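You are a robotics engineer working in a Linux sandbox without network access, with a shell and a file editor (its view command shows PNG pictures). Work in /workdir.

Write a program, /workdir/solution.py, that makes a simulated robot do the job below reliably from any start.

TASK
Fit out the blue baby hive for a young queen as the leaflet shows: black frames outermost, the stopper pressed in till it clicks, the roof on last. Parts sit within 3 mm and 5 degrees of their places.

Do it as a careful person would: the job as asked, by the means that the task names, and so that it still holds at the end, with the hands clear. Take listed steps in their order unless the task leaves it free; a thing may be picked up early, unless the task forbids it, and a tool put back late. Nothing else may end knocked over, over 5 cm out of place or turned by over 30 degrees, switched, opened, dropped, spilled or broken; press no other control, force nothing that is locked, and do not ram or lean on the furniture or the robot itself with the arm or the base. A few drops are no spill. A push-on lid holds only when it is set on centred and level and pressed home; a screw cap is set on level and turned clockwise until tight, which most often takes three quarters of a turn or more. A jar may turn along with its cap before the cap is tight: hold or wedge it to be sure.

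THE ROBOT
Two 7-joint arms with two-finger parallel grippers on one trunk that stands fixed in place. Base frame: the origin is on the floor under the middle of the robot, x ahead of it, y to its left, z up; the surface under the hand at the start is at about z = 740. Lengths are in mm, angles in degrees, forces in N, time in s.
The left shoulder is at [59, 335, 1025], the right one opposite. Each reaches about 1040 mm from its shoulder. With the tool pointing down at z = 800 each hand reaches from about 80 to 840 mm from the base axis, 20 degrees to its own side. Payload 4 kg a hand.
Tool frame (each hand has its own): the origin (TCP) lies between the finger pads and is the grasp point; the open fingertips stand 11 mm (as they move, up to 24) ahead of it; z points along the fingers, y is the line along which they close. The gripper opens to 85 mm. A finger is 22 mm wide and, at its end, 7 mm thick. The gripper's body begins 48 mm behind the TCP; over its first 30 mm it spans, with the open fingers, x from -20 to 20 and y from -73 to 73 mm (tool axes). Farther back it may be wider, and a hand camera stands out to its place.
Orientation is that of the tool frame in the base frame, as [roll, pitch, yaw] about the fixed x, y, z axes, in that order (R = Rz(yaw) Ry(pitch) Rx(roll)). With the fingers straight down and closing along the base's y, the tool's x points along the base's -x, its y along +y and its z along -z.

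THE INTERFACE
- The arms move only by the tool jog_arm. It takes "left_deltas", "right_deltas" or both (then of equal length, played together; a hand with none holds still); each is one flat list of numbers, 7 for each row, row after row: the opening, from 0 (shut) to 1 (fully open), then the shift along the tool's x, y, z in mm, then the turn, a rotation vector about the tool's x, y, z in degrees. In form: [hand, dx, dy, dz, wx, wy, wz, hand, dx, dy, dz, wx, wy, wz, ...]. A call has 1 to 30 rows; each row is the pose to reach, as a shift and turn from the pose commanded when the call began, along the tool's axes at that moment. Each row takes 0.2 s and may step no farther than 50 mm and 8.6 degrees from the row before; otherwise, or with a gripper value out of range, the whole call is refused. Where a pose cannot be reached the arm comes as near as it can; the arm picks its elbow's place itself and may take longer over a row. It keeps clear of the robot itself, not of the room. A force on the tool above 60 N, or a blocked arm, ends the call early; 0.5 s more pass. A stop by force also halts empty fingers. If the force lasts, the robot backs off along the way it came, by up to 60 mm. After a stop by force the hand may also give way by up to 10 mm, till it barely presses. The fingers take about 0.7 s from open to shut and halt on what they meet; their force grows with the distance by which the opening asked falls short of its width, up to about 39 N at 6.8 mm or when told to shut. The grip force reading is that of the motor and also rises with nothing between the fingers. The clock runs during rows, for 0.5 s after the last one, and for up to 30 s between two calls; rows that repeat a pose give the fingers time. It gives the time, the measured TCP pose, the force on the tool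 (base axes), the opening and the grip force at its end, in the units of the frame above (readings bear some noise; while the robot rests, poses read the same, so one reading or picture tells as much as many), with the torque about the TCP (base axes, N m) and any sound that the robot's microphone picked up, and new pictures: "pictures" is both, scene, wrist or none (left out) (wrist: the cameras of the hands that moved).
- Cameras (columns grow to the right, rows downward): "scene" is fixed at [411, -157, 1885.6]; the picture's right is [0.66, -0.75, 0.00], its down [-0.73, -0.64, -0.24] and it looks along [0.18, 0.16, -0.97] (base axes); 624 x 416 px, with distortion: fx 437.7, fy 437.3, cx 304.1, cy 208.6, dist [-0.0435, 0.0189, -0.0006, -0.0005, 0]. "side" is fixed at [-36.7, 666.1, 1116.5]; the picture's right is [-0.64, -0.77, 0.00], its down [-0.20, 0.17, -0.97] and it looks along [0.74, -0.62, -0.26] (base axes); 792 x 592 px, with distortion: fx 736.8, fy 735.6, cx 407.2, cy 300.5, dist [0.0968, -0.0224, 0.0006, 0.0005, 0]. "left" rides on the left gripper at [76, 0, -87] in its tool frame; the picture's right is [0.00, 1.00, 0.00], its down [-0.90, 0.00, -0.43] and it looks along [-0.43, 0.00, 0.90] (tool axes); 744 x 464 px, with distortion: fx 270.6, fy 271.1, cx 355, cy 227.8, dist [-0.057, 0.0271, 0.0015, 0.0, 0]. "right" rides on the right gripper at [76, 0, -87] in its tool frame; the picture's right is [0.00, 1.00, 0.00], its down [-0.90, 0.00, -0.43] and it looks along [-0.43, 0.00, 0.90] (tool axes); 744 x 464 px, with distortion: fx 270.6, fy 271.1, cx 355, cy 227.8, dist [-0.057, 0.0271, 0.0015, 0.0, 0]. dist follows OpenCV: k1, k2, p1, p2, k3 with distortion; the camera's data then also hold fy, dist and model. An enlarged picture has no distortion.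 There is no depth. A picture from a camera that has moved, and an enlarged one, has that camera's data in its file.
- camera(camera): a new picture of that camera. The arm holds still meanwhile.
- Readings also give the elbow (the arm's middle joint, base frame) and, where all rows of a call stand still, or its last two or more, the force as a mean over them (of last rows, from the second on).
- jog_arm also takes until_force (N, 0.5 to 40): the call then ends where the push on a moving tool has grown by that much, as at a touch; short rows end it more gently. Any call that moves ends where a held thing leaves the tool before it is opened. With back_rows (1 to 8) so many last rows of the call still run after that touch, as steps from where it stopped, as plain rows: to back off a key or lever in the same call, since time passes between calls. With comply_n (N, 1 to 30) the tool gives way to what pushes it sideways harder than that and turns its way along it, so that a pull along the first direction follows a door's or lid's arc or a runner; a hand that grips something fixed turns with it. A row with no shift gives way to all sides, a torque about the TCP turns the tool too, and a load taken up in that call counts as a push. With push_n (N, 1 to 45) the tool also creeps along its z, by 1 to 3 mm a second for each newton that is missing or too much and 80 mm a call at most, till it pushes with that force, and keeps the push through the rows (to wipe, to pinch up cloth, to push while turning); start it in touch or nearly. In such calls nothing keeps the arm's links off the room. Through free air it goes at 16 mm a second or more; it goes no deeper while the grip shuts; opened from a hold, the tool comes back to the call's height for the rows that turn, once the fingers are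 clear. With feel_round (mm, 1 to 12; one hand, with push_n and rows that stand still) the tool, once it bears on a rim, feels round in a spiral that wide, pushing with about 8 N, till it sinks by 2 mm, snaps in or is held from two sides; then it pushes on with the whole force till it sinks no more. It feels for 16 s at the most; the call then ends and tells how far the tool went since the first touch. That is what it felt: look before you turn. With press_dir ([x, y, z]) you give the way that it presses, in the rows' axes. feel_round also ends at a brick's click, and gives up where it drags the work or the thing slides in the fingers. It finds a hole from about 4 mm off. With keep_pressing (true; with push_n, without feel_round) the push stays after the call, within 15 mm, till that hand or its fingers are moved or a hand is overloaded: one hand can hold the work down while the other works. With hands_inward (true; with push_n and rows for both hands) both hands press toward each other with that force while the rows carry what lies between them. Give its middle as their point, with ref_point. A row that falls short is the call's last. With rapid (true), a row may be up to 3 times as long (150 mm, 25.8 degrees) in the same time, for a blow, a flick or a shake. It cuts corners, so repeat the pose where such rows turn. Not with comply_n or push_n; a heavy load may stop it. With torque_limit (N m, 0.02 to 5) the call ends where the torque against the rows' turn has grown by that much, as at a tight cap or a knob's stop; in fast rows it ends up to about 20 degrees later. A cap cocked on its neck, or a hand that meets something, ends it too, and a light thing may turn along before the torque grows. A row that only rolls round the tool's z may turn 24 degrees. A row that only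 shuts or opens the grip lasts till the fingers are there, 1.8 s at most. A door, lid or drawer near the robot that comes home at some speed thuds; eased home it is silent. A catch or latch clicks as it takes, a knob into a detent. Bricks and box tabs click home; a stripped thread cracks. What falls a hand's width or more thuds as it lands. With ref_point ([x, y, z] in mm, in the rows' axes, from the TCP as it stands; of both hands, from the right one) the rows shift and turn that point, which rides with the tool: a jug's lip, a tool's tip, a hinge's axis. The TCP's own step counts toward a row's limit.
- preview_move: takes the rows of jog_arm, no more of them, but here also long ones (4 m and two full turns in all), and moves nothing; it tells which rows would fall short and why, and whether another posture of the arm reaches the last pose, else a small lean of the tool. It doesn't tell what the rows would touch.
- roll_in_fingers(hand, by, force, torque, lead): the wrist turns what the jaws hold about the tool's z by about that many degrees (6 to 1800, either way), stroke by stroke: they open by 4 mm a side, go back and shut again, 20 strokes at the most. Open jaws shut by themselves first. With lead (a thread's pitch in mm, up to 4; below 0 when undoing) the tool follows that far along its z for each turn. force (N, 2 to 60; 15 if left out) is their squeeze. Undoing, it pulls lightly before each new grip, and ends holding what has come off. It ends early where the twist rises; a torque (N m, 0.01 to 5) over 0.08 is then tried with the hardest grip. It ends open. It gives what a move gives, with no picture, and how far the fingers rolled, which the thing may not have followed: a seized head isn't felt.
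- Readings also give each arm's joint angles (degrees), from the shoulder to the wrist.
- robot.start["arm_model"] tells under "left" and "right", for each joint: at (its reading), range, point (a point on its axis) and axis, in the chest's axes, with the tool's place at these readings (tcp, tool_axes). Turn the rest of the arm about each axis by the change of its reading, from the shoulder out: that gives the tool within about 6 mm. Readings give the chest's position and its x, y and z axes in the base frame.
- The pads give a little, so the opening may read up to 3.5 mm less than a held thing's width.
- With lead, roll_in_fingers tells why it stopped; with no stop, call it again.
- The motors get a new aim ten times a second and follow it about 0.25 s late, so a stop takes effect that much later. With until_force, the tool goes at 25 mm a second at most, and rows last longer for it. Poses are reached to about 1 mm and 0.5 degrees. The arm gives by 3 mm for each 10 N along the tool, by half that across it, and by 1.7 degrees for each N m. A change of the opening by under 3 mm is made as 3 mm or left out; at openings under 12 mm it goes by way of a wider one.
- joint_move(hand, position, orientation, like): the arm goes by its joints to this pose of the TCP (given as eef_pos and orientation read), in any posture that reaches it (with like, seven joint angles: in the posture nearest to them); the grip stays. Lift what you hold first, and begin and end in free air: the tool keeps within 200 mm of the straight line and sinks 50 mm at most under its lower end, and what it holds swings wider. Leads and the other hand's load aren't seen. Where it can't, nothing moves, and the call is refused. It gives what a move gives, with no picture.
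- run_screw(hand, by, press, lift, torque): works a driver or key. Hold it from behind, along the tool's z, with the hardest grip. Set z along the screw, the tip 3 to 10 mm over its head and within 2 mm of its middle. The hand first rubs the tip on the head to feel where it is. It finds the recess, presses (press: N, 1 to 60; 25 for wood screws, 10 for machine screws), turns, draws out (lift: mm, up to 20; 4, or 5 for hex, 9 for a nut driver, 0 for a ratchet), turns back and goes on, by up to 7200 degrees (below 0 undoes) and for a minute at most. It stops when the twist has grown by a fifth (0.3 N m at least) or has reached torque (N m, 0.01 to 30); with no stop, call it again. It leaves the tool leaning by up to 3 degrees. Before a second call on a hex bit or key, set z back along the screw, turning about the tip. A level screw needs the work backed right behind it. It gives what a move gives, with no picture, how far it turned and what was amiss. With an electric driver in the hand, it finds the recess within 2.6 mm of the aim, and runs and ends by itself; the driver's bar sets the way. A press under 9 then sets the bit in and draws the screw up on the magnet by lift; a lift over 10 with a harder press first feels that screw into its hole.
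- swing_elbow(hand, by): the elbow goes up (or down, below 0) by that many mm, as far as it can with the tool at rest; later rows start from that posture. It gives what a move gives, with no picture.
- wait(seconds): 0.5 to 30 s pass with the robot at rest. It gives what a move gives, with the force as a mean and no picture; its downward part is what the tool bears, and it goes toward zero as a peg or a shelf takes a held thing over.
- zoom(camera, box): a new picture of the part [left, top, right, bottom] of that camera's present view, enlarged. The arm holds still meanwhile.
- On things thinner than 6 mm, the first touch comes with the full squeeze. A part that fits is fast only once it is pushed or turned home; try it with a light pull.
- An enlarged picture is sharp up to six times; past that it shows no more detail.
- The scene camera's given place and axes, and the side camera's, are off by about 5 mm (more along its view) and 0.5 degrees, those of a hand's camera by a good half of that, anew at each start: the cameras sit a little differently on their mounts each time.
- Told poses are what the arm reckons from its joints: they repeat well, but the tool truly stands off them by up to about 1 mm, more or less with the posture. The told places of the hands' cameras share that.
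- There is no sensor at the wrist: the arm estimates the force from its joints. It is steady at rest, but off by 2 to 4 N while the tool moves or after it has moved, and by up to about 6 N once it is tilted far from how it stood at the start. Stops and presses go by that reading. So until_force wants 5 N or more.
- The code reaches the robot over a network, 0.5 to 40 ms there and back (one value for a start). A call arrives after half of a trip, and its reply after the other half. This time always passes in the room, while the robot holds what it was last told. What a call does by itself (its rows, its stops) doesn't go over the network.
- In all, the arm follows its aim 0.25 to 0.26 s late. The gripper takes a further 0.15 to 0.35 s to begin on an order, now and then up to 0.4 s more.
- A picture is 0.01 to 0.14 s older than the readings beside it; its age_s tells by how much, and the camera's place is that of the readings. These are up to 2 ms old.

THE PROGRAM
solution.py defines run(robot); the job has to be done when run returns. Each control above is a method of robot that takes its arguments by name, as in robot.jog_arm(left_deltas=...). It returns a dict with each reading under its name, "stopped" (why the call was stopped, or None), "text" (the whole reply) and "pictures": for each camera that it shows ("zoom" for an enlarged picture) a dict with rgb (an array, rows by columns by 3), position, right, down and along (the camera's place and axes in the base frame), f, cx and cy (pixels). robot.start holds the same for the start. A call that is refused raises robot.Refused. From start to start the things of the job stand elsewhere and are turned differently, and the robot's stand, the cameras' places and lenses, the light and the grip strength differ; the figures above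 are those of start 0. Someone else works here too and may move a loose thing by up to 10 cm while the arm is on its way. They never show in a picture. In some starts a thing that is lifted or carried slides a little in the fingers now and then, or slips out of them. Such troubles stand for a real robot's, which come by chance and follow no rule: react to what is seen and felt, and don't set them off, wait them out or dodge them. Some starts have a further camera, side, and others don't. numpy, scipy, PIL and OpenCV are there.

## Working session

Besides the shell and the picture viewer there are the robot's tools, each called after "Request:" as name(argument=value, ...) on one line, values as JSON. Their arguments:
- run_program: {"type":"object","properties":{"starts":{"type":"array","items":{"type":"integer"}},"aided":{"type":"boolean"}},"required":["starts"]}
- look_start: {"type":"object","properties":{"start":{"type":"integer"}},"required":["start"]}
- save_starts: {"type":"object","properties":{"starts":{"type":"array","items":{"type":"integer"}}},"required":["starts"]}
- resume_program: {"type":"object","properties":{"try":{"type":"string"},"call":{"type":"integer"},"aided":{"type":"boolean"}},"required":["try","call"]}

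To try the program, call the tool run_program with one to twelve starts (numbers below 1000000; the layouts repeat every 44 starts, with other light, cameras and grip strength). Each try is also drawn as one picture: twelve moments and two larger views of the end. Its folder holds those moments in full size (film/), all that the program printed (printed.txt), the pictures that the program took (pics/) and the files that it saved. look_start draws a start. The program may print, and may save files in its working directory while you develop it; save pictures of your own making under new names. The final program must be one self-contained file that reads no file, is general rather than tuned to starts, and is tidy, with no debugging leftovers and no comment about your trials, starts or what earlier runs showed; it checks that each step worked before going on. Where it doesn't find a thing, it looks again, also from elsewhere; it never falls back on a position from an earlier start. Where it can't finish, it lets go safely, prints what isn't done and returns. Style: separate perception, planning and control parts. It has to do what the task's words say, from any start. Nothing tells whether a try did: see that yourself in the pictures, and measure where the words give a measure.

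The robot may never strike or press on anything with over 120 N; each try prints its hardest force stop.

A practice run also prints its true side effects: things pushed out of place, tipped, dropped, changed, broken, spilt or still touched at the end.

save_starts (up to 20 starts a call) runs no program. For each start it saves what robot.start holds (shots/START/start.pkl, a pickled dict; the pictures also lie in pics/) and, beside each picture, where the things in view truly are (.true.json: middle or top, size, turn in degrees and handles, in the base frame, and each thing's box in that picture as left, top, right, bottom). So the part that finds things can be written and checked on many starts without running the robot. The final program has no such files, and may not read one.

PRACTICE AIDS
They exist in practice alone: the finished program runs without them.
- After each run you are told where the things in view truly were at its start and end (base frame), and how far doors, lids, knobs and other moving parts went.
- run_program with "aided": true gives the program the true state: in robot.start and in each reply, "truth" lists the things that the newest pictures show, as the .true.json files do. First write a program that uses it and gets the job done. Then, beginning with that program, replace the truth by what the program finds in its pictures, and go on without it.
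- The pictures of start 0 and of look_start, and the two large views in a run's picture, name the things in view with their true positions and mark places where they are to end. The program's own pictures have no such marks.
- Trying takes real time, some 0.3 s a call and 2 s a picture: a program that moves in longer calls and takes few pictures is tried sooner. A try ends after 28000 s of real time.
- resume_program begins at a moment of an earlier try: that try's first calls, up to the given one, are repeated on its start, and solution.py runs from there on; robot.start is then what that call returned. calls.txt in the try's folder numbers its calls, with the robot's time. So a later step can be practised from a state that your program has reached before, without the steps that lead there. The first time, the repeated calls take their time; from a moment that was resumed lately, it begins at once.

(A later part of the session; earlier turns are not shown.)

Request:
run_program(starts=[221,225,232,240,247], aided=true)

```text
start 221: the program ran to its end; ended at 2893 s after 1348 calls; force stops 0; side effects: hive slide1 on the floor; picture: runs/046_start221/film.png
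truly, at the start (base frame, mm): baby hive middle [679.0, -5.0, 797.0], turned -96.0 degrees; queen excluder middle [584.0, 338.0, 796.0], turned -89.0 degrees; feeder middle [582.0, 406.0, 796.0], turned -89.0 degrees; fondant block middle [627.0, 185.0, 784.0], turned -89.0 degrees; entrance slide middle [619.0, 267.0, 774.0], turned -89.0 degrees; fondant block middle [557.0, 184.0, 784.0], turned -89.0 degrees; vent slide middle [549.0, 266.0, 774.0], turned -89.0 degrees; foundation frame middle [742.0, 348.0, 800.0], turned -89.0 degrees; comb frame middle [740.0, 398.0, 800.0], turned -89.0 degrees; comb frame middle [744.0, 248.0, 800.0], turned -89.0 degrees; comb frame middle [745.0, 198.0, 800.0], turned -89.0 degrees; foundation frame middle [743.0, 298.0, 800.0], turned -89.0 degrees; inner cover middle [608.0, -340.0, 759.0], turned -93.0 degrees; hive roof middle [764.0, -374.0, 777.0], turned -93.0 degrees; feed hole stopper middle [599.0, -491.0, 757.0], turned -93.0 degrees; comb board middle [665.0, 296.0, 787.0], turned -89.0 degrees
truly, at the end (base frame, mm): baby hive middle [679.0, -5.0, 797.0], turned -96.0 degrees; queen excluder middle [682.0, -80.0, 798.0], turned -96.0 degrees; feeder middle [681.0, -104.0, 798.0], turned -96.0 degrees; fondant block middle [659.0, -102.0, 790.0], turned -97.0 degrees; entrance slide middle [620.0, 61.0, 779.0], turned -96.0 degrees; fondant block middle [703.0, -107.0, 790.0], turned -96.0 degrees; vent slide middle [174.0, 586.0, 5.0], turned 29.0 degrees; foundation frame middle [700.0, 88.0, 804.0], turned -96.0 degrees; comb frame middle [697.0, 52.0, 804.0], turned -96.0 degrees; comb frame middle [693.0, 16.0, 804.0], turned -96.0 degrees; comb frame middle [689.0, -19.0, 804.0], turned -96.0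 degrees; foundation frame middle [685.0, -55.0, 804.0], turned -96.0 degrees; inner cover middle [691.0, -7.0, 858.0], turned -96.0 degrees; hive roof middle [690.0, -7.0, 872.0], turned -96.0 degrees; feed hole stopper middle [680.0, -101.0, 857.0], turned 83.0 degrees; comb board middle [665.0, 296.0, 787.0], turned -89.0 degrees
ve left it found no way there; nothing moved
! refused c840 joint_move left it found no way there; nothing moved
! refused c840 joint_move left it found no way there; nothing moved
! refused c841 joint_move left it found no way there; nothing moved
! located c872 v233 vent slide [ 452.  970. 1007.] lean 81 err 1108.1 tilt 60
! plan L own w12.0 ax0 cost 2.5 skew10 open34
! located c910 v245 vent slide [ 617. 1088. 1043.] lean 99 err 1235.2 tilt 60
! plan L any w4.0 ax1 cost 5.8 skew10 open26
! located c1025 v281 vent slide [ 394. 1075.  829.] lean 111 err 983.2 tilt 60
! plan L any w4.0 ax1 cost 5.5 skew10 open26
! located c1093 v301 vent slide [ 447. 1289.  780.] lean 102 err 1081.2 tilt 60
! plan None
! c1111 the table's edge was not found
! SKIPPING vent slide
! c1162 DROP stopper at [ 675. -117.  903.]
! located c1191 v328 stopper [ 630. -275.  757.] lean 177 err 1.7 tilt 180
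! plan R any w32.0 ax0 cost 21.8 skew0 open46
! meet c1213 v333 w32.0 ax0
! refused c1214 joint_move right it found no way there; nothing moved
! refused c1275 joint_move left it found no way there; nothing moved
! refused c1275 joint_move left it found no way there; nothing moved
! refused c1275 joint_move left it found no way there; nothing moved
! RECOVERED stopper
! refused c1280 joint_move left it found no way there; nothing moved
! refused c1280 joint_move left it found no way there; nothing moved
! refused c1280 joint_move left it found no way there; nothing moved
Done: the hive is fitted out.

start 225: the program ran to its end; ended at 2049 s after 981 calls; force stops 1, the hardest at 60 N; side effects: none; picture: runs/046_start225/film.png
truly, at the start (base frame, mm): baby hive middle [736.0, -44.0, 797.0], turned -81.0 degrees; queen excluder middle [595.0, 329.0, 796.0], turned -85.0 degrees; feeder middle [589.0, 397.0, 796.0], turned -85.0 degrees; fondant block middle [648.0, 179.0, 784.0], turned -85.0 degrees; entrance slide middle [634.0, 260.0, 774.0], turned -85.0 degrees; fondant block middle [578.0, 173.0, 784.0], turned -85.0 degrees; vent slide middle [565.0, 254.0, 774.0], turned -85.0 degrees; foundation frame middle [752.0, 349.0, 800.0], turned -85.0 degrees; comb frame middle [748.0, 399.0, 800.0], turned -85.0 degrees; comb frame middle [761.0, 249.0, 800.0], turned -85.0 degrees; comb frame middle [765.0, 199.0, 800.0], turned -85.0 degrees; foundation frame middle [756.0, 299.0, 800.0], turned -85.0 degrees; inner cover middle [594.0, -334.0, 759.0], turned -92.0 degrees; hive roof middle [751.0, -366.0, 777.0], turned -92.0 degrees; feed hole stopper middle [588.0, -485.0, 757.0], turned -92.0 degrees; roof board middle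 [681.0, -363.0, 744.0], turned -92.0 degrees
truly, at the end (base frame, mm): baby hive middle [718.0, -61.0, 797.0], turned -83.0 degrees; queen excluder middle [739.0, -134.0, 798.0], turned 97.0 degrees; feeder middle [742.0, -158.0, 798.0], turned -83.0 degrees; fondant block middle [645.0, 208.0, 769.0], turned -85.0 degrees; entrance slide middle [645.0, -11.0, 779.0], turned -83.0 degrees; fondant block middle [763.0, -155.0, 790.0], turned -82.0 degrees; vent slide middle [661.0, -129.0, 779.0], turned -83.0 degrees; foundation frame middle [716.0, 34.0, 804.0], turned -83.0 degrees; comb frame middle [722.0, -2.0, 804.0], turned 97.0 degrees; comb frame middle [731.0, -73.0, 804.0], turned -83.0 degrees; comb frame middle [726.0, -37.0, 804.0], turned -83.0 degrees; foundation frame middle [736.0, -108.0, 804.0], turned -83.0 degrees; inner cover middle [729.0, -60.0, 858.0], turned -83.0 degrees; hive roof middle [730.0, -60.0, 872.0], turned -83.0 degrees; feed hole stopper middle [741.0, -154.0, 857.0], turned -114.0 degrees; roof board middle [681.0, -363.0, 744.0], turned -92.0 degrees
 180.0 -10.0 -45.0]', array([ -92., -151.,    0.])) 17s
! room 896 [-110.  -30.] 4s
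! located c154 v39 queen excluder [593.  73. 742.] lean 90 err 1.5 tilt 90
! plan None
! drag c160 81 ('L', '[586.8 76.0 770.7 | 180.0 -30.0 0.0]', array([-72., -15.,   0.])) 25s
! room inf False 3s
! located c196 v49 queen excluder [520.  58. 743.] lean 90 err 1.8 tilt 90
! plan L any w4.0 ax0 cost 9.7 skew0 open18
! meet c217 v54 w4.0 ax0
! refused c218 joint_move left it found no way there; nothing moved
! refused c218 joint_move left it found no way there; nothing moved
! refused c219 joint_move left it found no way there; nothing moved
! RECOVERED queen excluder
! stock again c359 left
! plan None
! drag c374 inf None 2s
! room inf False 0s
! c374 the fondant block lies out of the hands' reach
! SKIPPING fondant block
! c428 the comb frame slipped out of the fingers
! located c458 v125 comb frame [727.  80. 783.] lean 0 err 1.7 tilt 0
! plan R any w10.6 ax2 cost 19.8 skew0 open25
! meet c473 v128 w18.0 ax0
! refused c474 joint_move right it found no way there; nothing moved
! stock again c618 left
! located c673 v183 entrance slide [634. 345. 767.] lean 31 err 1.3 tilt 31
! plan L own w12.0 ax0 cost 1.5 skew6 open44
! c695 the entrance slide slipped out of the fingers
! located c730 v195 entrance slide [633. 307. 774.] lean 57 err 2.9 tilt 58
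! c906 DROP roof at [728. -61. 923.]
! located c935 v252 roof [720. -73. 883.] lean 6 err 1.5 tilt 6
! RECOVERED roof
Done: the hive is fitted out.

start 232: the program ran to its end; ended at 1234 s after 690 calls; force stops 0; side effects: none; picture: runs/046_start232/film.png
truly, at the start (base frame, mm): baby hive middle [686.0, -31.0, 797.0], turned -78.0 degrees; queen excluder middle [588.0, 335.0, 796.0], turned -88.0 degrees; feeder middle [586.0, 404.0, 796.0], turned -88.0 degrees; fondant block middle [633.0, 183.0, 784.0], turned -88.0 degrees; entrance slide middle [624.0, 265.0, 774.0], turned -88.0 degrees; fondant block middle [563.0, 181.0, 784.0], turned -88.0 degrees; vent slide middle [554.0, 263.0, 774.0], turned -88.0 degrees; foundation frame middle [746.0, 347.0, 800.0], turned -88.0 degrees; comb frame middle [744.0, 397.0, 800.0], turned -88.0 degrees; comb frame middle [749.0, 247.0, 800.0], turned -88.0 degrees; comb frame middle [751.0, 197.0, 800.0], turned -88.0 degrees; foundation frame middle [748.0, 297.0, 800.0], turned -88.0 degrees; inner cover middle [578.0, -328.0, 759.0], turned -90.0 degrees; hive roof middle [736.0, -354.0, 777.0], turned -90.0 degrees; feed hole stopper middle [577.0, -479.0, 757.0], turned -90.0 degrees; comb board middle [670.0, 294.0, 787.0], turned -88.0 degrees
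truly, at the end (base frame, mm): baby hive middle [687.0, -32.0, 797.0], turned -78.0 degrees; queen excluder middle [713.0, -101.0, 798.0], turned -78.0 degrees; feeder middle [719.0, -127.0, 798.0], turned -78.0 degrees; fondant block middle [698.0, -132.0, 790.0], turned -78.0 degrees; entrance slide middle [610.0, 13.0, 779.0], turned -78.0 degrees; fondant block middle [741.0, -121.0, 790.0], turned -78.0 degrees; vent slide middle [635.0, -104.0, 779.0], turned -78.0 degrees; foundation frame middle [677.0, 64.0, 804.0], turned -78.0 degrees; comb frame middle [685.0, 28.0, 804.0], turned -78.0 degrees; comb frame middle [692.0, -7.0, 804.0], turned -78.0 degrees; comb frame middle [700.0, -42.0, 804.0], turned -78.0 degrees; foundation frame middle [709.0, -77.0, 804.0], turned -78.0 degrees; inner cover middle [698.0, -30.0, 858.0], turned -78.0 degrees; hive roof middle [697.0, -30.0, 872.0], turned -78.0 degrees; feed hole stopper middle [717.0, -122.0, 857.0], turned -95.0 degrees; roof board middle [666.0, -353.0, 744.0], turned -90.0 degrees
! feeder [-6.8  0.5] [-8.5  0.4] slide
! feeder [0.8 0.8] [-1.   1.1] False
! c188 DROP fondant block at [645. 126. 917.]
! located c218 v60 fondant block [641. 158. 785.] lean 180 err 1.3 tilt 0
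! RECOVERED fondant block
! c278 DROP black frame at [694. 126. 923.]
! located c308 v83 black frame [673. 126. 781.] lean 25 err 0.3 tilt 25
! plan L any w7.0 ax1 cost 17.8 skew0 open21
! meet c328 v88 w18.0 ax0
! refused c366 joint_move right it found no way there; nothing moved
! refused c366 joint_move right it found no way there; nothing moved
! refused c367 joint_move right it found no way there; nothing moved
! RECOVERED black frame
Done: the hive is fitted out.

start 240: the program ran to its end; ended at 1200 s after 687 calls; force stops 0; side effects: none; picture: runs/046_start240/film.png
truly, at the start (base frame, mm): baby hive middle [685.0, -18.0, 797.0], turned -86.0 degrees; queen excluder middle [591.0, 327.0, 796.0], turned -87.0 degrees; feeder middle [588.0, 395.0, 796.0], turned -87.0 degrees; fondant block middle [637.0, 175.0, 784.0], turned -87.0 degrees; entrance slide middle [627.0, 256.0, 774.0], turned -87.0 degrees; fondant block middle [567.0, 172.0, 784.0], turned -87.0 degrees; vent slide middle [557.0, 253.0, 774.0], turned -87.0 degrees; foundation frame middle [748.0, 340.0, 800.0], turned -87.0 degrees; comb frame middle [746.0, 390.0, 800.0], turned -87.0 degrees; comb frame middle [753.0, 240.0, 800.0], turned -87.0 degrees; comb frame middle [755.0, 190.0, 800.0], turned -87.0 degrees; foundation frame middle [750.0, 290.0, 800.0], turned -87.0 degrees; inner cover middle [609.0, -308.0, 759.0], turned -96.0 degrees; hive roof middle [764.0, -348.0, 777.0], turned -96.0 degrees; feed hole stopper middle [595.0, -458.0, 757.0], turned -96.0 degrees
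truly, at the end (base frame, mm): baby hive middle [684.0, -19.0, 797.0], turned -85.0 degrees; queen excluder middle [701.0, -92.0, 798.0], turned -85.0 degrees; feeder middle [703.0, -117.0, 798.0], turned -85.0 degrees; fondant block middle [682.0, -119.0, 790.0], turned -85.0 degrees; entrance slide middle [614.0, 35.0, 779.0], turned -85.0 degrees; fondant block middle [725.0, -116.0, 790.0], turned -84.0 degrees; vent slide middle [623.0, -83.0, 779.0], turned -85.0 degrees; foundation frame middle [687.0, 77.0, 804.0], turned -85.0 degrees; comb frame middle [691.0, 40.0, 804.0], turned -85.0 degrees; comb frame middle [694.0, 4.0, 804.0], turned -85.0 degrees; comb frame middle [696.0, -31.0, 804.0], turned -85.0 degrees; foundation frame middle [699.0, -66.0, 804.0], turned -85.0 degrees; inner cover middle [696.0, -18.0, 858.0], turned -85.0 degrees; hive roof middle [696.0, -19.0, 872.0], turned -85.0 degrees; feed hole stopper middle [704.0, -111.0, 857.0], turned -101.0 degrees
! c95 DROP feeder at [690. -59. 929.]
! located c125 v35 feeder [701. -33. 836.] lean 77 err 1.0 tilt 77
! plan R any w30.0 ax0 cost 6.2 skew0 open44
! meet c147 v40 w6.0 ax1
! refused c148 joint_move right it found no way there; nothing moved
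! RECOVERED feeder
! feeder [0.1 1.1] [0.1 0.8] [-0.1  2.4] slide
! feeder [ 0.5 -0.5] [ 0.4 -0.9] [0.3 0.3] False
! c424 DROP black frame at [746. 257. 923.]
! located c452 v126 black frame [752. 275. 803.] lean 0 err 0.6 tilt 0
! RECOVERED black frame
Done: the hive is fitted out.

start 247: the program ran to its end; ended at 1107 s after 637 calls; force stops 0; side effects: none; picture: runs/046_start247/film.png
truly, at the start (base frame, mm): baby hive middle [675.0, -10.0, 797.0], turned -96.0 degrees; queen excluder middle [593.0, 328.0, 796.0], turned -89.0 degrees; feeder middle [592.0, 397.0, 796.0], turned -89.0 degrees; fondant block middle [637.0, 176.0, 784.0], turned -89.0 degrees; entrance slide middle [628.0, 258.0, 774.0], turned -89.0 degrees; fondant block middle [567.0, 174.0, 784.0], turned -89.0 degrees; vent slide middle [558.0, 256.0, 774.0], turned -89.0 degrees; foundation frame middle [751.0, 339.0, 800.0], turned -89.0 degrees; comb frame middle [750.0, 389.0, 800.0], turned -89.0 degrees; comb frame middle [754.0, 239.0, 800.0], turned -89.0 degrees; comb frame middle [755.0, 189.0, 800.0], turned -89.0 degrees; foundation frame middle [752.0, 289.0, 800.0], turned -89.0 degrees; inner cover middle [602.0, -304.0, 759.0], turned -99.0 degrees; hive roof middle [754.0, -354.0, 777.0], turned -99.0 degrees; feed hole stopper middle [578.0, -453.0, 757.0], turned -99.0 degrees; comb board middle [674.0, 287.0, 787.0], turned -89.0 degrees
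truly, at the end (base frame, mm): baby hive middle [675.0, -11.0, 797.0], turned -95.0 degrees; queen excluder middle [679.0, -86.0, 798.0], turned -95.0 degrees; feeder middle [678.0, -111.0, 798.0], turned -96.0 degrees; fondant block middle [655.0, -108.0, 790.0], turned -96.0 degrees; entrance slide middle [615.0, 54.0, 779.0], turned -95.0 degrees; fondant block middle [699.0, -112.0, 790.0], turned -96.0 degrees; vent slide middle [604.0, -64.0, 779.0], turned -95.0 degrees; foundation frame middle [695.0, 82.0, 804.0], turned -95.0 degrees; comb frame middle [688.0, 11.0, 804.0], turned -95.0 degrees; comb frame middle [692.0, 47.0, 804.0], turned -95.0 degrees; comb frame middle [685.0, -26.0, 804.0], turned -95.0 degrees; foundation frame middle [683.0, -61.0, 804.0], turned -95.0 degrees; inner cover middle [687.0, -12.0, 858.0], turned -95.0 degrees; hive roof middle [686.0, -13.0, 872.0], turned -95.0 degrees; feed hole stopper middle [678.0, -105.0, 857.0], turned -103.0 degrees
! c300 DROP comb frame at [703.  29. 924.]
! located c329 v97 comb frame [686.  80. 890.] lean 0 err 1.0 tilt 0
! RECOVERED comb frame
! c448 DROP vent slide at [593. -65. 907.]
! located c477 v140 vent slide [ 512. -243.  753.] lean 90 err 1.0 tilt 90
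! plan R own w12.0 ax0 cost 0.0 skew0 open26
! RECOVERED vent slide
Done: the hive is fitted out.
```

```bash
cd /workdir; grep -h '^!' runs/046_start221/log.txt | cut -c1-150 | head -70; echo; grep -h '^!' runs/046_start225/log.txt | cut -c1-150 | head -24; grep -n 'stopped' runs/046_start225/log.txt | grep -v 'as much as was asked' | cut -c1-330
```

```text
! c206 DROP black frame at [726. 247. 923.]
! located c234 v70 black frame [771. 376. 849.] lean 83 err 1.3 tilt 83
! plan L own w18.0 ax0 cost 1.0 skew10 open50
! RECOVERED black frame
! c321 DROP comb frame at [734. 199. 924.]
! located c349 v102 comb frame [752. 221. 854.] lean 18 err 0.9 tilt 18
! RECOVERED comb frame
! c467 DROP entrance slide at [609.  78. 908.]
! located c498 v143 entrance slide [566.  28. 753.] lean 90 err 2.0 tilt 90
! plan R any w4.0 ax1 cost 5.7 skew0 open18
! meet c524 v148 w12.0 ax0
! refused c525 joint_move right it found no way there; nothing moved
! refused c525 joint_move right it found no way there; nothing moved
! refused c526 joint_move right it found no way there; nothing moved
! RECOVERED entrance slide
! c582 DROP vent slide at [555. 227. 906.]
! located c732 v201 vent slide [405. 460. 971.] lean 164 err 1000.9 tilt 60
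! plan L any w4.0 ax1 cost 4.7 skew0 open18
! refused c763 joint_move left it found no way there; nothing moved
! refused c763 joint_move left it found no way there; nothing moved
! refused c764 joint_move left it found no way there; nothing moved
! refused c774 joint_move left it found no way there; nothing moved
! refused c779 joint_move left it found no way there; nothing moved
! refused c784 joint_move left it found no way there; nothing moved
! refused c784 joint_move left it found no way there; nothing moved
! refused c785 joint_move left it found no way there; nothing moved
! located c788 v213 vent slide [261. 634. 880.] lean 83 err 880.3 tilt 60
! plan L any w4.0 ax1 cost 4.6 skew0 open18
! refused c823 joint_move left it found no way there; nothing moved
! refused c823 joint_move left it found no way there; nothing moved
! refused c824 joint_move left it found no way there; nothing moved
! refused c840 joint_move left it found no way there; nothing moved
! refused c840 joint_move left it found no way there; nothing moved
! refused c841 joint_move left it found no way there; nothing moved
! located c872 v233 vent slide [ 452.  970. 1007.] lean 81 err 1108.1 tilt 60
! plan L own w12.0 ax0 cost 2.5 skew10 open34
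! located c910 v245 vent slide [ 617. 1088. 1043.] lean 99 err 1235.2 tilt 60
! plan L any w4.0 ax1 cost 5.8 skew10 open26
! located c1025 v281 vent slide [ 394. 1075.  829.] lean 111 err 983.2 tilt 60
! plan L any w4.0 ax1 cost 5.5 skew10 open26
! located c1093 v301 vent slide [ 447. 1289.  780.] lean 102 err 1081.2 tilt 60
! plan None
! c1111 the table's edge was not found
! SKIPPING vent slide
! c1162 DROP stopper at [ 675. -117.  903.]
! located c1191 v328 stopper [ 630. -275.  757.] lean 177 err 1.7 tilt 180
! plan R any w32.0 ax0 cost 21.8 skew0 open46
! meet c1213 v333 w32.0 ax0
! refused c1214 joint_move right it found no way there; nothing moved
! refused c1275 joint_move left it found no way there; nothing moved
! refused c1275 joint_move left it found no way there; nothing moved
! refused c1275 joint_move left it found no way there; nothing moved
! RECOVERED stopper
! refused c1280 joint_move left it found no way there; nothing moved
! refused c1280 joint_move left it found no way there; nothing moved
! refused c1280 joint_move left it found no way there; nothing moved

! c80 DROP queen excluder at [656. 123. 928.]
! located c111 v29 queen excluder [664. 136. 756.] lean 90 err 1.3 tilt 90
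! plan None
! refused c113 joint_move left it found no way there; nothing moved
! drag c119 76 ('L', '[663.0 136.1 785.1 | 180.0 -10.0 -45.0]', array([ -92., -151.,    0.])) 17s
! room 896 [-110.  -30.] 4s
! located c154 v39 queen excluder [593.  73. 742.] lean 90 err 1.5 tilt 90
! plan None
! drag c160 81 ('L', '[586.8 76.0 770.7 | 180.0 -30.0 0.0]', array([-72., -15.,   0.])) 25s
! room inf False 3s
! located c196 v49 queen excluder [520.  58. 743.] lean 90 err 1.8 tilt 90
! plan L any w4.0 ax0 cost 9.7 skew0 open18
! meet c217 v54 w4.0 ax0
! refused c218 joint_move left it found no way there; nothing moved
! refused c218 joint_move left it found no way there; nothing moved
! refused c219 joint_move left it found no way there; nothing moved
! RECOVERED queen excluder
! stock again c359 left
! plan None
! drag c374 inf None 2s
! room inf False 0s
! c374 the fondant block lies out of the hands' reach
! SKIPPING fondant block
! c428 the comb frame slipped out of the fingers
163:   .c124 jog_a l t314 [597.9, 28.4, 769.0] w 3.2 0.0 F [1.9, -0.6, 1.0] q [13, 56, -29, 79, 31, 43, -5] {'push_n': 8.0} stopped in row 17 (left hand): the force on the tool passed its limit at 60 N (the readings are from after the stop); the commanded pose is now the measured one {'stops so far': '1, the hardest at 60 N', 's
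600:   .c428 jog_a l t959 [717.3, 47.7, 979.2] w 0.0 28.0 F [1.5, -2.1, -0.8] q [9, 50, -52, 74, 80, 64, -83]  stopped in row 25 (left hand): the held thing left the tool; the commanded pose is now the measured one {'heard': 'thud', 'stops so far': '1, the hardest at 60 N', 'stopped in row 25 (left hand)': 'the held thing left t
943:   .c695 jog_a l t1512 [604.8, 351.4, 892.0] w 0.0 27.7 F [2.1, -3.1, -0.3] q [-68, 83, -84, 132, 148, 46, -101]  stopped in row 4 (left hand): the held thing left the tool; the commanded pose is now the measured one {'stops so far': '1, the hardest at 60 N', 'stopped in row 4 (left hand)': 'the held thing left the tool; the
```

```bash
cd /workdir; cat src/f_scene.py; sed -n 1,209p src/e_hunt.py
```

```text
class Scene:
    """The things of the job, and which of them rest on which."""

    def __init__(self):
        self.hive = Thing("hive", HIVE)
        self.board = Thing("comb board", COMB_BOARD)
        self.table = Thing("table", TABLE, shift(z=TABLE_Z))
        self.excluder = Thing("queen excluder", EXCLUDER, symmetry=180)
        self.feeder = Thing("feeder", FEEDER, symmetry=180)
        self.fondants = [Thing("fondant block", FONDANT, symmetry=180, reversible=True)
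                         for _ in range(2)]
        self.black_frames = [Thing("black frame", BLACK_FRAME, symmetry=180) for _ in range(2)]
        self.comb_frames = [Thing("comb frame", COMB_FRAME, symmetry=180) for _ in range(3)]
        self.entrance = Thing("entrance slide", ENTRANCE_SLIDE)
        self.vent = Thing("vent slide", VENT_SLIDE)
        self.cover = Thing("inner cover", COVER)
        self.stopper = Thing("stopper", STOPPER, symmetry=1e-3)
        self.roof = Thing("roof", ROOF, symmetry=180)
        self.inner_parts = [*self.black_frames, *self.comb_frames, self.excluder, self.feeder,
                            *self.fondants, self.entrance, self.vent]
        self.top_parts = [self.roof, self.cover, self.stopper]
        self.seats = {}
        self.last_seen = {}
        self.palettes = defaultdict(lambda: defaultdict(list))

    def known(self):
        things = [self.hive, self.board, *self.inner_parts, *self.top_parts]
        return [thing for thing in things if thing.pose is not None]

    def lose(self, thing):
        """Forgets a thing's pose, but not where to look for it."""
        if thing.pose is not None:
            self.last_seen[thing] = thing.at(thing.pose)
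        self.seats.pop(thing, None)
        thing.pose = None

    def skyline(self, held):
        """The height above which a hand meets nothing; a lost part may lie on top of all others."""
        tops = [thing.box()[:, 2].max() for thing in self.known() if thing not in held]
        lost = any(thing.pose is None for thing in self.last_seen if thing is not self.board)
        return max(tops + [TABLE_Z + RIM_Z]) + (100 if lost else 25)

    def learn(self, views, thing):
        """Notes the colours that a thing has in this light."""
        for colour, rgb, _ in face_colours(views, thing, self.known()):
            self.palettes[thing.shape][colour].append(colour_bins(rgb))

    def seat(self, part, base):
        self.seats[part] = base, inv(base.pose) @ part.pose

    def follow(self):
        """Takes the things that rest on others along with them."""
        for part, (base, relative) in self.seats.items():
            part.pose = base.pose @ relative

    def riders(self, base):
        direct = [part for part, (under, _) in self.seats.items() if under is base]
        return direct + [rider for part in direct for rider in self.riders(part)]

    def in_hive(self, part):
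        return (abs(apply(inv(self.hive.pose), part.middle())[:2]) < HIVE.high[:2]).all()

    def holders(self, thing):
        """The poses in which the comb board's holders would keep a thing."""
        if self.board.pose is None:
            return []
        return [self.board.pose @ shift(*place) for place in HOLDERS.get(thing.shape, ())]

    def others(self, thing):
        """All known things but this one and those that rest on it."""
        left_out = [thing] + self.riders(thing)
        return [other for other in self.known() if other not in left_out]

    def search(self, views, thing, region, spread=STANDING):
        """Looks for a thing that stands anywhere in a region; tells whether it was found."""
        others = self.others(thing)
        found = best_match(views, thing, self.holders(thing), others, spread)
        if found is None:
            heights = (0.0,) if thing in (self.hive, self.board) else (BOARD_THICKNESS, 0.0)
            spots = [spot for view in views for spot in candidates(
                view, thing.shape, shift(z=TABLE_Z + heights[0]), region, max(thing.symmetry, 1), 4)]
            flips = (0, 180) if thing.symmetry == 360 else (0,)
            guesses = [spot @ upright(0, 0, height - heights[0], flip)
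                       for spot in spots for height in heights for flip in flips]
            found = best_match(views, thing, guesses, others, spread)
        if found is not None:
            thing.pose = found
            self.follow()
            self.learn(views, thing)
        return found is not None

    def find_table_edge(self, views, spot):
        """Fits the table's front edge near a spot; tells whether it was found."""
        guesses = [shift(spot[0] + offset, spot[1], TABLE_Z) for offset in range(-80, 81, 20)]
        found = best_match(views, self.table, guesses, self.known(), TABLE_EDGE)
        if found is not None:
            self.table.pose = found
        return found is not None

    def landing(self, falling):
        """The pose at which a thing that falls straight down first meets something."""
        while headroom(falling, self.known()) > 3:
            falling = falling.at(shift(z=-3) @ falling.pose)
        return falling.pose

    def hunt(self, views, part, low, high, hints):
        """Poses in which a part may lie within a box, with their evidence, the best first.

        A round part shows which way up it lies only by how much edge it has in view.
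        """
        others, length_weight = self.others(part), 0.9 if part.symmetry < 1 else 0.3
        hunt = Hunt(views, part, others, self.palettes[part.shape])

        def rated(guesses):
            for guess in guesses:
                trial = part.at(guess)
                proof = fit_loosely(views, trial, others)
                sunk = np.clip(-1.5 - headroom(trial, others), 0, 8)
                merit = hunt.rate(trial) + 3 * proof.edges + length_weight * np.log1p(proof.length) - 0.05 * sunk
                trial.pose = resting(trial, others)
                if trial.middle()[0] < FARTHEST_X + 5 and not overlaps(trial, others):
                    yield -merit - 0.03 * trial.pose[2, 2], trial, proof

        ranking = sorted(rated([*hints, *hunt.guesses(low, high, hints)]), key=itemgetter(0))
        if ranking:
            ranking += rated(hunt.look_alikes(ranking[0][1]))
        return [(trial, proof) for _, trial, proof in sorted(ranking, key=itemgetter(0))]

    def confirm(self, views, thing, spread=STANDING):
        """Fits a thing near its known pose; tells whether the last view shows it there."""
        known = thing.pose
        fit(views, thing, self.known(), spread)
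        seen = evidence(views[-1:], thing, self.known()).confirms
        if seen:
            self.learn(views[-1:], thing)
        else:
            thing.pose = known
        self.follow()
        return seen

    def confirm_fallen(self, views, part):
        """Fits a fallen part near its known pose; tells whether the views show it there."""
        trial, others = part.at(part.pose), self.others(part)
        seen = fit_loosely(views, trial, others).proves
        if seen:
            part.pose = resting(trial, others)
        return seen

    def track(self, views, thing, *spreads, least=0.0):
        """Fits a thing near its known pose, which stays if the views don't bear out a new one."""
        trial = thing.at(thing.pose)
        proof = fit(views, trial, [other for other in self.known() if other is not thing], *spreads)
        if not proof.confirms or proof.score < least:
            return False
        thing.pose = trial.pose
        if thing in self.seats:
            self.seat(thing, self.seats[thing][0])
        self.follow()
        return True

    def remeasure(self, views, base):
        """Fits a seated part that another may have jolted; by its edges, as it may stand in deep shade."""
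        trial = base.at(base.pose)
        if fit(views, trial, [other for other in self.known() if other is not base], SEATED, JOLTED).edges > 0.5:
            base.pose = trial.pose
            self.seat(base, self.hive)
            self.follow()

    def settle(self, views, part, place, heights):
        """Fits a part in its place or, if it clearly stands higher, there; tells if it was seen."""
        others, seated = self.others(part), part.at(place)
        proof = fit(views, seated, others, SEATED)
        found = best_match(views, part, [shift(z=height) @ place for height in heights], others, SETTLED)
        rival = 0.0 if found is None else evidence(views, part.at(found), others).edges
        if proof.confirms and proof.edges > rival - 0.07:
            found = seated.pose
        if found is not None:
            part.pose = found
        return found is not None

    def register(self, own, watching):
        """Finds the hive in a watching view and, if they show it well, in the working hand's own.

        The two arms reckon a little differently. Returns what takes the watcher's reckoning
        into the worker's, or None if the hive isn't seen.
        """
        if not self.track([watching], self.hive, NUDGED, SHOVED):
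            return None
        watched = self.hive.pose
        if evidence(own, self.hive, self.known()).length > 900:
            self.track(own, self.hive, (1.5, 1.5, 1.5, 0.15, 0.15, 0.3), least=0.45)
        return self.hive.pose @ inv(watched)


def colour_bins(rgb):
    """The cell of each pixel in a table of two colour ratios and brightness."""
    logs = np.log(np.asarray(rgb, np.float32) + 8)
    values = ((logs[..., 0] - logs[..., 1] + 2.4) / 0.05, (logs[..., 2] - logs[..., 1] + 3.0) / 0.07,
              (logs.max(-1) - 2.0) / 0.35)
    return np.ravel_multi_index([value.astype(int) for value in values], COLOUR_TABLE, mode="clip")


def colour_shares(bins, blur):
    """How often each cell of the colour table is met, smoothed."""
    counts = np.bincount(bins, minlength=np.prod(COLOUR_TABLE)).reshape(COLOUR_TABLE)
    return gaussian_filter(counts / max(len(bins), 1), blur, mode="nearest").ravel()


def joined(first, second):
    return [np.concatenate(pair) for pair in zip(first, second)]


def places_in_cells(points, size):
    """For each point, how many earlier ones lie in its square of a level grid."""
    counts = defaultdict(count_up)
    return np.array([next(counts[x, y]) for x, y in (points[:, :2] // size).tolist()])


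class Backdrop:
    """A view at half its size, with the known thing that each pixel shows and its depth."""

    FAR = 2000.0

    def __init__(self, view, things):
        self.view = view
        image = cv2.pyrDown(view.image)
        self.bins, self.edges = colour_bins(image), np.dstack(edge_directions(image))
        grid = np.stack(np.meshgrid(*(np.arange(1.0, size, 4) for size in view.size)), -1)
        rays = np.dstack([(grid - view.principal) / view.focal, np.ones(grid.shape[:2])])
        far = apply(view.pose, self.FAR * rays.reshape(-1, 3))
        fronts = np.array([np.zeros(len(far))] + [
            thing.shape.front(apply(inv(thing.pose), far), apply(inv(thing.pose), view.eye), -0.5)
            for thing in things + view.grippers])
        self.labels, self.depth = (
            cv2.resize(layer.reshape(grid.shape[:2]).astype(np.float32), image.shape[1::-1],
                       interpolation=cv2.INTER_NEAREST)
            for layer in (fronts.argmax(0), self.FAR * (1 - fronts.max(0))))
        self.depth[[0, -1]] = self.depth[:, [0, -1]] = 0

    def cells(self, local):
        """The pixel of each point (camera axes, along axis 1), and whether it lies in the open."""
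        rows, columns = self.depth.shape
        depth = np.maximum(local[:, 2], 1)
        scale = np.float32(self.view.focal / 2) / depth
        x, y = (np.clip(local[:, axis] * scale + np.float32(self.view.principal[axis] / 2 + 0.5),
                        0, size - 1).astype(np.int32) for axis, size in enumerate((columns, rows)))
        cells = y * columns + x
        return cells, depth < self.depth.ravel()[cells] + 2


class Hunt:
    """The search for a part that may lie in any pose.

    A pose scores by covering pixels that look more like the part than like what is known
    to be there, and by laying its outline along edges. Poses are rotations and middles.
    """

    def __init__(self, views, thing, others, palette):
        self.thing, self.random = thing, np.random.default_rng(3)
        self.backdrops = [Backdrop(view, others) for view in views]
        self._sample(thing.shape, list(palette))
        own = np.array([colour_shares(np.concatenate(bins), (1.0, 1.0, 1.5)) for bins in palette.values()])
        bins = np.concatenate([backdrop.bins.ravel() for backdrop in self.backdrops])
        labels = np.concatenate([backdrop.labels.ravel() for backdrop in self.backdrops])
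        usual = np.zeros(len(bins))
        for label in np.unique(labels):
            region = labels == label
            usual[region] = colour_shares(bins[region], (1.0, 1.0, 1.0))[bins[region]]
        floors = [[-1.0 if colour else -0.25] for colour in palette]
        gains = np.clip(np.log((own[:, bins] + 2e-5) / (usual + 2e-5)) / 2, floors, 1).astype(np.float32)
        self.gains = np.split(gains, len(views), axis=1)

    def _sample(self, shape, colours):
        """Picks points on faces and edges, and weighs them for each direction of view."""
        faces = np.flatnonzero(np.isin(shape.face_colour, colours))[:160]
        edges = np.flatnonzero(~shape.concave | shape.drawn)
        edges = edges[self.random.permutation(len(edges))[:200]]
        self.classes = np.array([colours.index(colour) for colour in shape.face_colour[faces]])
        self.faces, self.edges = ((points - shape.centre).T.astype(np.float32)
                                  for points in (shape.face[faces], shape.edge[edges]))
        self.tangents = shape.tangent[edges].T.astype(np.float32)
        self.directions = unit(self.random.normal(size=(400, 3)))
        self.face_weights, self.edge_weights = [], []
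        for direction in self.directions:
            eye = shape.centre + 400 * direction
            facing = np.maximum(shape.face_normal[faces] @ direction, 0)
            first, second = shape.first[edges] @ direction, shape.second[edges] @ direction
            kind = np.where(first * second < 0, 1.0, 0.4 * shape.sharp[edges] + 0.7 * shape.drawn[edges])
            foreshortening = np.linalg.norm(np.cross(shape.tangent[edges], direction), axis=1)
            self.face_weights.append(facing * ~shape.hides(shape.face[faces], eye))
            self.edge_weights.append(kind * foreshortening * ~shape.hides(shape.edge[edges], eye))
        self.face_weights, self.edge_weights = (
            np.float32(weights / np.sum(weights, 1).mean())
            for weights in (self.face_weights, self.edge_weights))

    def score(self, rotations, middles, blur=None):
        """Scores poses by colour and, given a blur in mm, by edges too."""
        total = np.zeros(len(middles))
        for backdrop, gains in zip(self.backdrops, self.gains):
            back = inv(backdrop.view.pose)
            turns, places = np.float32(back[:3, :3] @ rotations), np.float32(apply(back, middles))
            towards_eye = -np.einsum("mij,mi->mj", turns, unit(places))
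            aspect = (towards_eye @ self.directions.T).argmax(1)
            cells, seen = backdrop.cells(turns @ self.faces + places[:, :, None])
            total += (gains[self.classes, cells] * seen * self.face_weights[aspect]).sum(1)
            if blur is None:
                continue
            pixels = max(0.6, blur * backdrop.view.focal / 2 / np.median(places[:, 2]))
            edges = cv2.GaussianBlur(backdrop.edges, (0, 0), pixels).reshape(-1, 2) * pixels ** 0.5
            local, along = turns @ self.edges + places[:, :, None], turns @ self.tangents
            cells, seen = backdrop.cells(local)
            x, y = (along[:, axis] * local[:, 2] - along[:, 2] * local[:, axis] for axis in (0, 1))
            match = (edges[cells, 0] * (y * y - x * x) - edges[cells, 1] * 2 * x * y) / (x * x + y * y + 1)
            total += 2 * ((match - 0.08) * seen * self.edge_weights[aspect]).sum(1)
        return total / len(self.backdrops)

    def _allowed(self, rotations, middles):
        """Middles moved into the work area and over the table."""
        shape = self.thing.shape
        feet = middles[:, 2] + (rotations[:, 2] @ (shape.corners - shape.centre).T).min(1)
        return np.minimum(middles + np.outer(np.maximum(TABLE_Z - feet, 0), UP), (FARTHEST_X, np.inf, np.inf))

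    def _seeds(self, low, high, count):
        """Random poses round the points of a box that have the part's colours in the views."""
        points = self.random.uniform(low, high, (200000, 3))
        votes = np.where(points[:, 0] < FARTHEST_X - 10, 0.0, -10.0)
        for backdrop, gains in zip(self.backdrops, self.gains):
            cells, seen = backdrop.cells(apply(inv(backdrop.view.pose), points))
            votes += gains.max(0)[cells] * seen
        chances = np.exp(8 * votes / len(self.backdrops))
        points = points[self.random.choice(len(points), count, p=chances / chances.sum())]
        rotations = Rotation.random(count, random_state=self.random).as_matrix()
        level = np.c_[self.random.normal(0, 0.12, (count // 2, 2)), self.random.uniform(0, 7, count // 2)]
        rotations[:count // 2] = Rotation.from_euler("xyz", level).as_matrix()
        rotations[:count // 3] @= RIGHT_TURNS[self.random.integers(len(RIGHT_TURNS), size=count // 3)]
        within = self.faces.T[self.random.integers(self.faces.shape[1], size=count)]
        return rotations, self._allowed(rotations, points - 0.7 * np.einsum("mij,mj->mi", rotations, within))

    def _climb(self, rotations, middles, reaches, brood=24):
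        """Improves each pose on its own by random changes of the given sizes in mm."""
        rows = np.arange(len(middles)) * brood
        for reach in reaches:
            changes = self.random.normal(size=(len(rows) * brood, 6)) * reach
            changes *= self.random.random(changes.shape) < 0.6
            changes[rows] = 0
            turns = Rotation.from_rotvec(changes[:, 3:] * 1.6 / self.thing.shape.radius).as_matrix()
            rotations = np.repeat(rotations, brood, axis=0) @ turns
            middles = self._allowed(rotations, np.repeat(middles, brood, axis=0) + changes[:, :3])
            scores = self.score(rotations, middles, blur=reach / 2)
            best = rows + scores.reshape(-1, brood).argmax(1)
            rotations, middles = rotations[best], middles[best]
        order = np.argsort(-scores[best])
        return rotations[order], middles[order]

    def _distinct(self, rotations, middles, count):
        """The first poses that differ from each other."""
        twins = np.array([twin[:3, :3] for twin in self.thing.twins()])
        kept = []
        for index, (rotation, middle) in enumerate(zip(rotations, middles)):
            alike = np.einsum("kij,tij->kt", rotations[kept], rotation @ twins).max(1) > 2.85
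            near = np.linalg.norm(middles[kept] - middle, axis=1) < 0.2 * self.thing.shape.radius
            if len(kept) < count and not (alike & near).any():
                kept.append(index)
        return rotations[kept], middles[kept]

    def _scattered(self, hints, count=25):
        """Poses round each of the hints."""
        rotations = np.repeat([hint[:3, :3] for hint in hints], count, axis=0)
        middles = np.repeat([apply(hint, self.thing.shape.centre) for hint in hints], count, axis=0)
        changes = self.random.normal(size=(len(middles), 6)) * (18, 18, 6, 5, 5, 10)
        return Rotation.from_rotvec(changes[:, 3:], degrees=True).as_matrix() @ rotations, middles + changes[:, :3]

    def _flipped(self, rotations, middles):
        """Poses turned by right angles in all ways about the middle of the part's surface."""
        offset, flipped = self.faces.mean(1), (rotations[:, None] @ RIGHT_TURNS).reshape(-1, 3, 3)
        return flipped, np.repeat(middles + rotations @ offset, len(RIGHT_TURNS), axis=0) - flipped @ offset

    def _polished(self, rotations, middles, count, rounds=1):
        starts = [np.repeat(each, rounds, axis=0) for each in self._distinct(rotations, middles, 120)]
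        poses = self._climb(*starts, np.geomspace(self.thing.shape.radius / 12, 1, 14))
        return [pose(rotation, middle - rotation @ self.thing.shape.centre)
                for rotation, middle in zip(*self._distinct(*poses, count))]

    def guesses(self, low, high, hints, count=8):
        """The most likely poses of the part within a box or near one of the hints."""
        rotations, middles = self._seeds(low, high, 60000)
        scores = np.concatenate([self.score(rotations[first:first + 5000], middles[first:first + 5000])
                                 for first in range(0, len(middles), 5000)])
        best = np.argsort(-scores)
        best = best[places_in_cells(middles[best], 80) < 40][:2000]
        poses = joined(self._distinct(rotations[best], middles[best], 200), self._scattered(hints))
        coarse = self.thing.shape.radius / 8
        rotations, middles = self._distinct(*self._climb(*poses, np.geomspace(coarse, coarse / 2, 8)), 40)
        return self._polished(*joined((rotations, middles), self._flipped(rotations[:4], middles[:4])), count)

    def look_alikes(self, thing, count=4):
        """The most likely poses that differ from a thing's own by right angles."""
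        return self._polished(*self._flipped(thing.pose[None, :3, :3], thing.middle()[None]), count, 3)

    def rate(self, thing):
        return self.score(thing.pose[None, :3, :3], thing.middle()[None], blur=0.5)[0]
```

```bash
cd /workdir; grep -n 'def headroom' -A22 src/*.py; grep -n 'def resting' -A14 src/*.py; grep -n 'def gripper_shape' -A32 src/c_kit.py; sed -n 156,168p runs/046_start225/log.txt | cut -c1-520; grep 'track hive\|hive plan' runs/046_start225/log.txt | head -12 | cut -c1-150; cat dev/off.py | head -40
```

```text
src/c_kit.py:216:def headroom(thing, others):
src/c_kit.py-217-    """The least distance of a thing from the table and from others."""
src/c_kit.py-218-    return min(lowest(thing) - TABLE_Z, clearance(thing, others))
src/c_kit.py-219-
src/c_kit.py-220-
src/c_kit.py-221-def resting(thing, others):
src/c_kit.py-222-    """A thing's pose, lifted out of what it rests on as far as a measurement may be off."""
src/c_kit.py-223-    lift = max(range(4), key=lambda z: min(headroom(thing.at(shift(z=z) @ thing.pose), others), -0.3) - z / 2)
src/c_kit.py-224-    return shift(z=lift) @ thing.pose
src/c_kit.py:221:def resting(thing, others):
src/c_kit.py-222-    """A thing's pose, lifted out of what it rests on as far as a measurement may be off."""
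src/c_kit.py-223-    lift = max(range(4), key=lambda z: min(headroom(thing.at(shift(z=z) @ thing.pose), others), -0.3) - z / 2)
src/c_kit.py-224-    return shift(z=lift) @ thing.pose
136:def gripper_shape(width):
137-    """The gripper and the wrist behind it, in the tool frame."""
138-    pad, tip = width / 2, finger_reach(width)
139-    solids = [turned([(38, -72), (45, -150), (45, -330)]),
140-              block((60, 100), both(22), (-135, -104)),
141-              block((-55, -20), both(32), (-124, -87))]
142-    for side in (-1, 1):
143-        solids += [
144-            block(both(11), mirrored(side, pad, pad + 7), (tip - 37.5, tip)),
145-            block(both(7.5), mirrored(side, pad + 7, pad + 13.5), (tip - 40, tip - 6)),
146-            stack([(both(19.5), mirrored(side, pad + 1, pad + 14), tip - 38),
147-                   (both(19.5), mirrored(side, 5, 20), -78)]),
148-            stack([(both(14), mirrored(side, pad + 14, pad + 30), tip - 43),
149-                   (both(14), mirrored(side, pad + 14, pad + 34), tip - 51),
150-                   (both(14), mirrored(side, 40, 66 + width / 12), -60),
151-                   (both(14), mirrored(side, 25, 66 + width / 12), -80)])]
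152-    return Shape(solids)
153-
154-
155-@dataclass(eq=False)
156-class Thing:
157-    """A shape at a pose. It looks the same when turned about its z by the symmetry."""
158-    name: str
159-    shape: Shape
160-    pose: np.ndarray = None
161-    symmetry: float = 360.0
162-    reversible: bool = False
163-
164-    def points(self, local):
165-        return apply(self.pose, local)
166-
167-    def middle(self):
168-        return self.points(self.shape.centre)
c119 v31 bare plan False
c119 v31 bare plan False
! room 896 [-110.  -30.] 4s
   .c120 jog_a l t302 [415.9, 86.0, 1013.2] w 0.0 31.1 F [2.0, -0.6, -0.8] q [12, 8, -34, 112, 26, 44, -50]   
   .c121 jog_a l t305 [663.5, 136.3, 905.8] w 0.0 31.4 F [0.6, -2.7, -1.4] q [-2, 50, -38, 66, 27, 64, 11]   
   .c122 jog_a l t307 [662.4, 136.5, 791.0] w 0.0 31.0 F [0.1, -1.3, -0.6] q [-1, 57, -34, 73, 31, 49, 9]   
   .c123 jog_a l t310 [663.9, 136.1, 783.8] w 0.0 31.4 F [-0.5, 1.3, 8.0] q [-1, 58, -33, 73, 31, 48, 9] {'push_n': 8.0}  
   .c124 jog_a l t314 [597.9, 28.4, 769.0] w 3.2 0.0 F [1.9, -0.6, 1.0] q [13, 56, -29, 79, 31, 43, -5] {'push_n': 8.0} stopped in row 17 (left hand): the force on the tool passed its limit at 60 N (the readings are from after the stop); the commanded pose is now the measured one {'stops so far': '1, the hardest at 60 N', 'stopped in row 17 (left hand)': 'the force on the tool passed its limit at 60 N (the readings are from after the stop); the commanded pose is now the measured one'}
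   .c125 jog_a l t318 [598.1, 29.6, 905.5] w 0.0 31.1 F [1.8, -1.9, -1.7] q [11, 46, -33, 72, 25, 59, 0]   {'stops so far': '1, the hardest at 60 N'}
   .c126 jog_a l t320 [598.1, 29.6, 905.5] w 85.2 0.0 F [2.0, -2.0, -1.6] q [11, 46, -33, 72, 25, 59, 0]   {'stops so far': '1, the hardest at 60 N'}
   .c127 jog_a l t324 [567.4, 176.3, 969.4] w 85.2 0.0 F [0.2, -0.2, -0.4] q [-45, 63, -76, 88, 13, 54, 74]   {'stops so far': '1, the hardest at 60 N'}
   .c128 jog_a l t325 [568.0, 176.6, 969.5] w 85.2 0.1 F [0.1, -1.4, -0.2] q [-45, 63, -76, 88, 13, 54, 74]   {'stops so far': '1, the hardest at 60 N'}
   .c130 jog_a l t329 [529.4, 15.9, 980.9] w 85.2 0.1 F [2.0, -0.8, 0.8] q [19, 30, -24, 84, 16, 54, -12]   {'stops so far': '1, the hardest at 60 N'}
c46 v14 hive plan [746.7 -40.4 740.0 | -0.0 0.0 -80.5] -> [722.7 -40.4 740.0 | -0.0 0.0 -86.5]
c63 v17 hive plan [724.2 -40.4 740.0 | -0.1 0.1 -87.2] -> [722.7 -40.4 740.0 | -0.0 0.0 -86.5]
c69 v19 track hive True ['0.89/0.98/4336'] [725.3 -41.0 739.4 | -0.1 0.1 -87.1]
c69 v19 track hive True ['0.85/0.90/4484'] [723.9 -38.1 740.1 | -0.2 0.1 -87.0]
c99 v25 track hive True ['0.76/0.88/4332', '0.86/0.83/2612', '0.81/0.97/4576', '0.84/0.90/4768'] [724.5 -38.5 739.9 | -0.1 0.1 -87.0]
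c140 v35 track hive True ['0.77/0.87/4824', '0.80/0.92/2388', '0.86/0.96/4240', '0.85/0.97/4540'] [729.4 -58.8 739.9 | -0.1 0.1 -82.4]
c182 v45 track hive True ['0.73/0.89/4552', '0.82/0.92/864', '0.82/0.97/4144', '0.86/0.93/2392'] [729.3 -58.9 739.7 | -0.0 0.1 -82.5]
c246 v58 track hive True ['0.79/0.90/4636'] [729.1 -59.0 739.6 | -0.0 0.0 -82.5]
c246 v58 track hive True ['0.90/0.94/2268'] [728.1 -61.2 739.9 | -0.1 0.1 -82.6]
c249 v60 track hive True ['0.81/0.91/4548'] [728.2 -61.5 740.0 | -0.1 -0.0 -82.6]
c249 v60 track hive True ['0.90/0.95/2380'] [728.5 -61.5 739.7 | -0.1 -0.0 -82.6]
c253 v62 track hive True ['0.83/0.89/4376'] [728.5 -61.6 739.8 | -0.1 -0.1 -82.6]
import time,pickle,sys,json,glob,os
exec(''.join(open(f).read() for f in sorted(glob.glob('/workdir/src/[a-z]_*.py'))))
exec(open('/workdir/dev/show.py').read())
np.set_printoptions(suppress=True,linewidth=220,precision=2)
def P(M): return '[%.1f %.1f %.1f | %.1f %.1f %.1f]' % (*M[:3, 3], *Rotation.from_matrix(M[:3, :3]).as_euler('xyz', degrees=True))
def E(e): return '%.2f/%.2f/%d'%(e.edges,e.colour,e.length)
def rundir(k): return k if os.path.isdir(k) else sorted(glob.glob('/workdir/runs/'+k))[-1]
def records(run):
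    out={}
    with open(rundir(run)+'/views.pkl','rb') as f:
        while True:
            try: r=pickle.load(f)
            except EOFError: break
            out[r['n']]=r
    return out
def V(r,after=False):
    t=r['told']
    v=View(dict(rgb=cv2.imdecode(r['jpg'],1),right=t[:3,0],down=t[:3,1],along=t[:3,2],position=t[:3,3],f=r['f'],cx=r['c'][0],cy=r['c'][1]),np.eye(4),[gripper_at(p,w) for p,w in r['tools']])
    v.pose=r['pose_after'] if after and r.get('after') else r['pose']; v.n=r['n']; return v
def things(r,after=True): return [Thing(n,globals()[s],p) for n,s,p in (r['after'] if after and r.get('after') else r['before'])]
```

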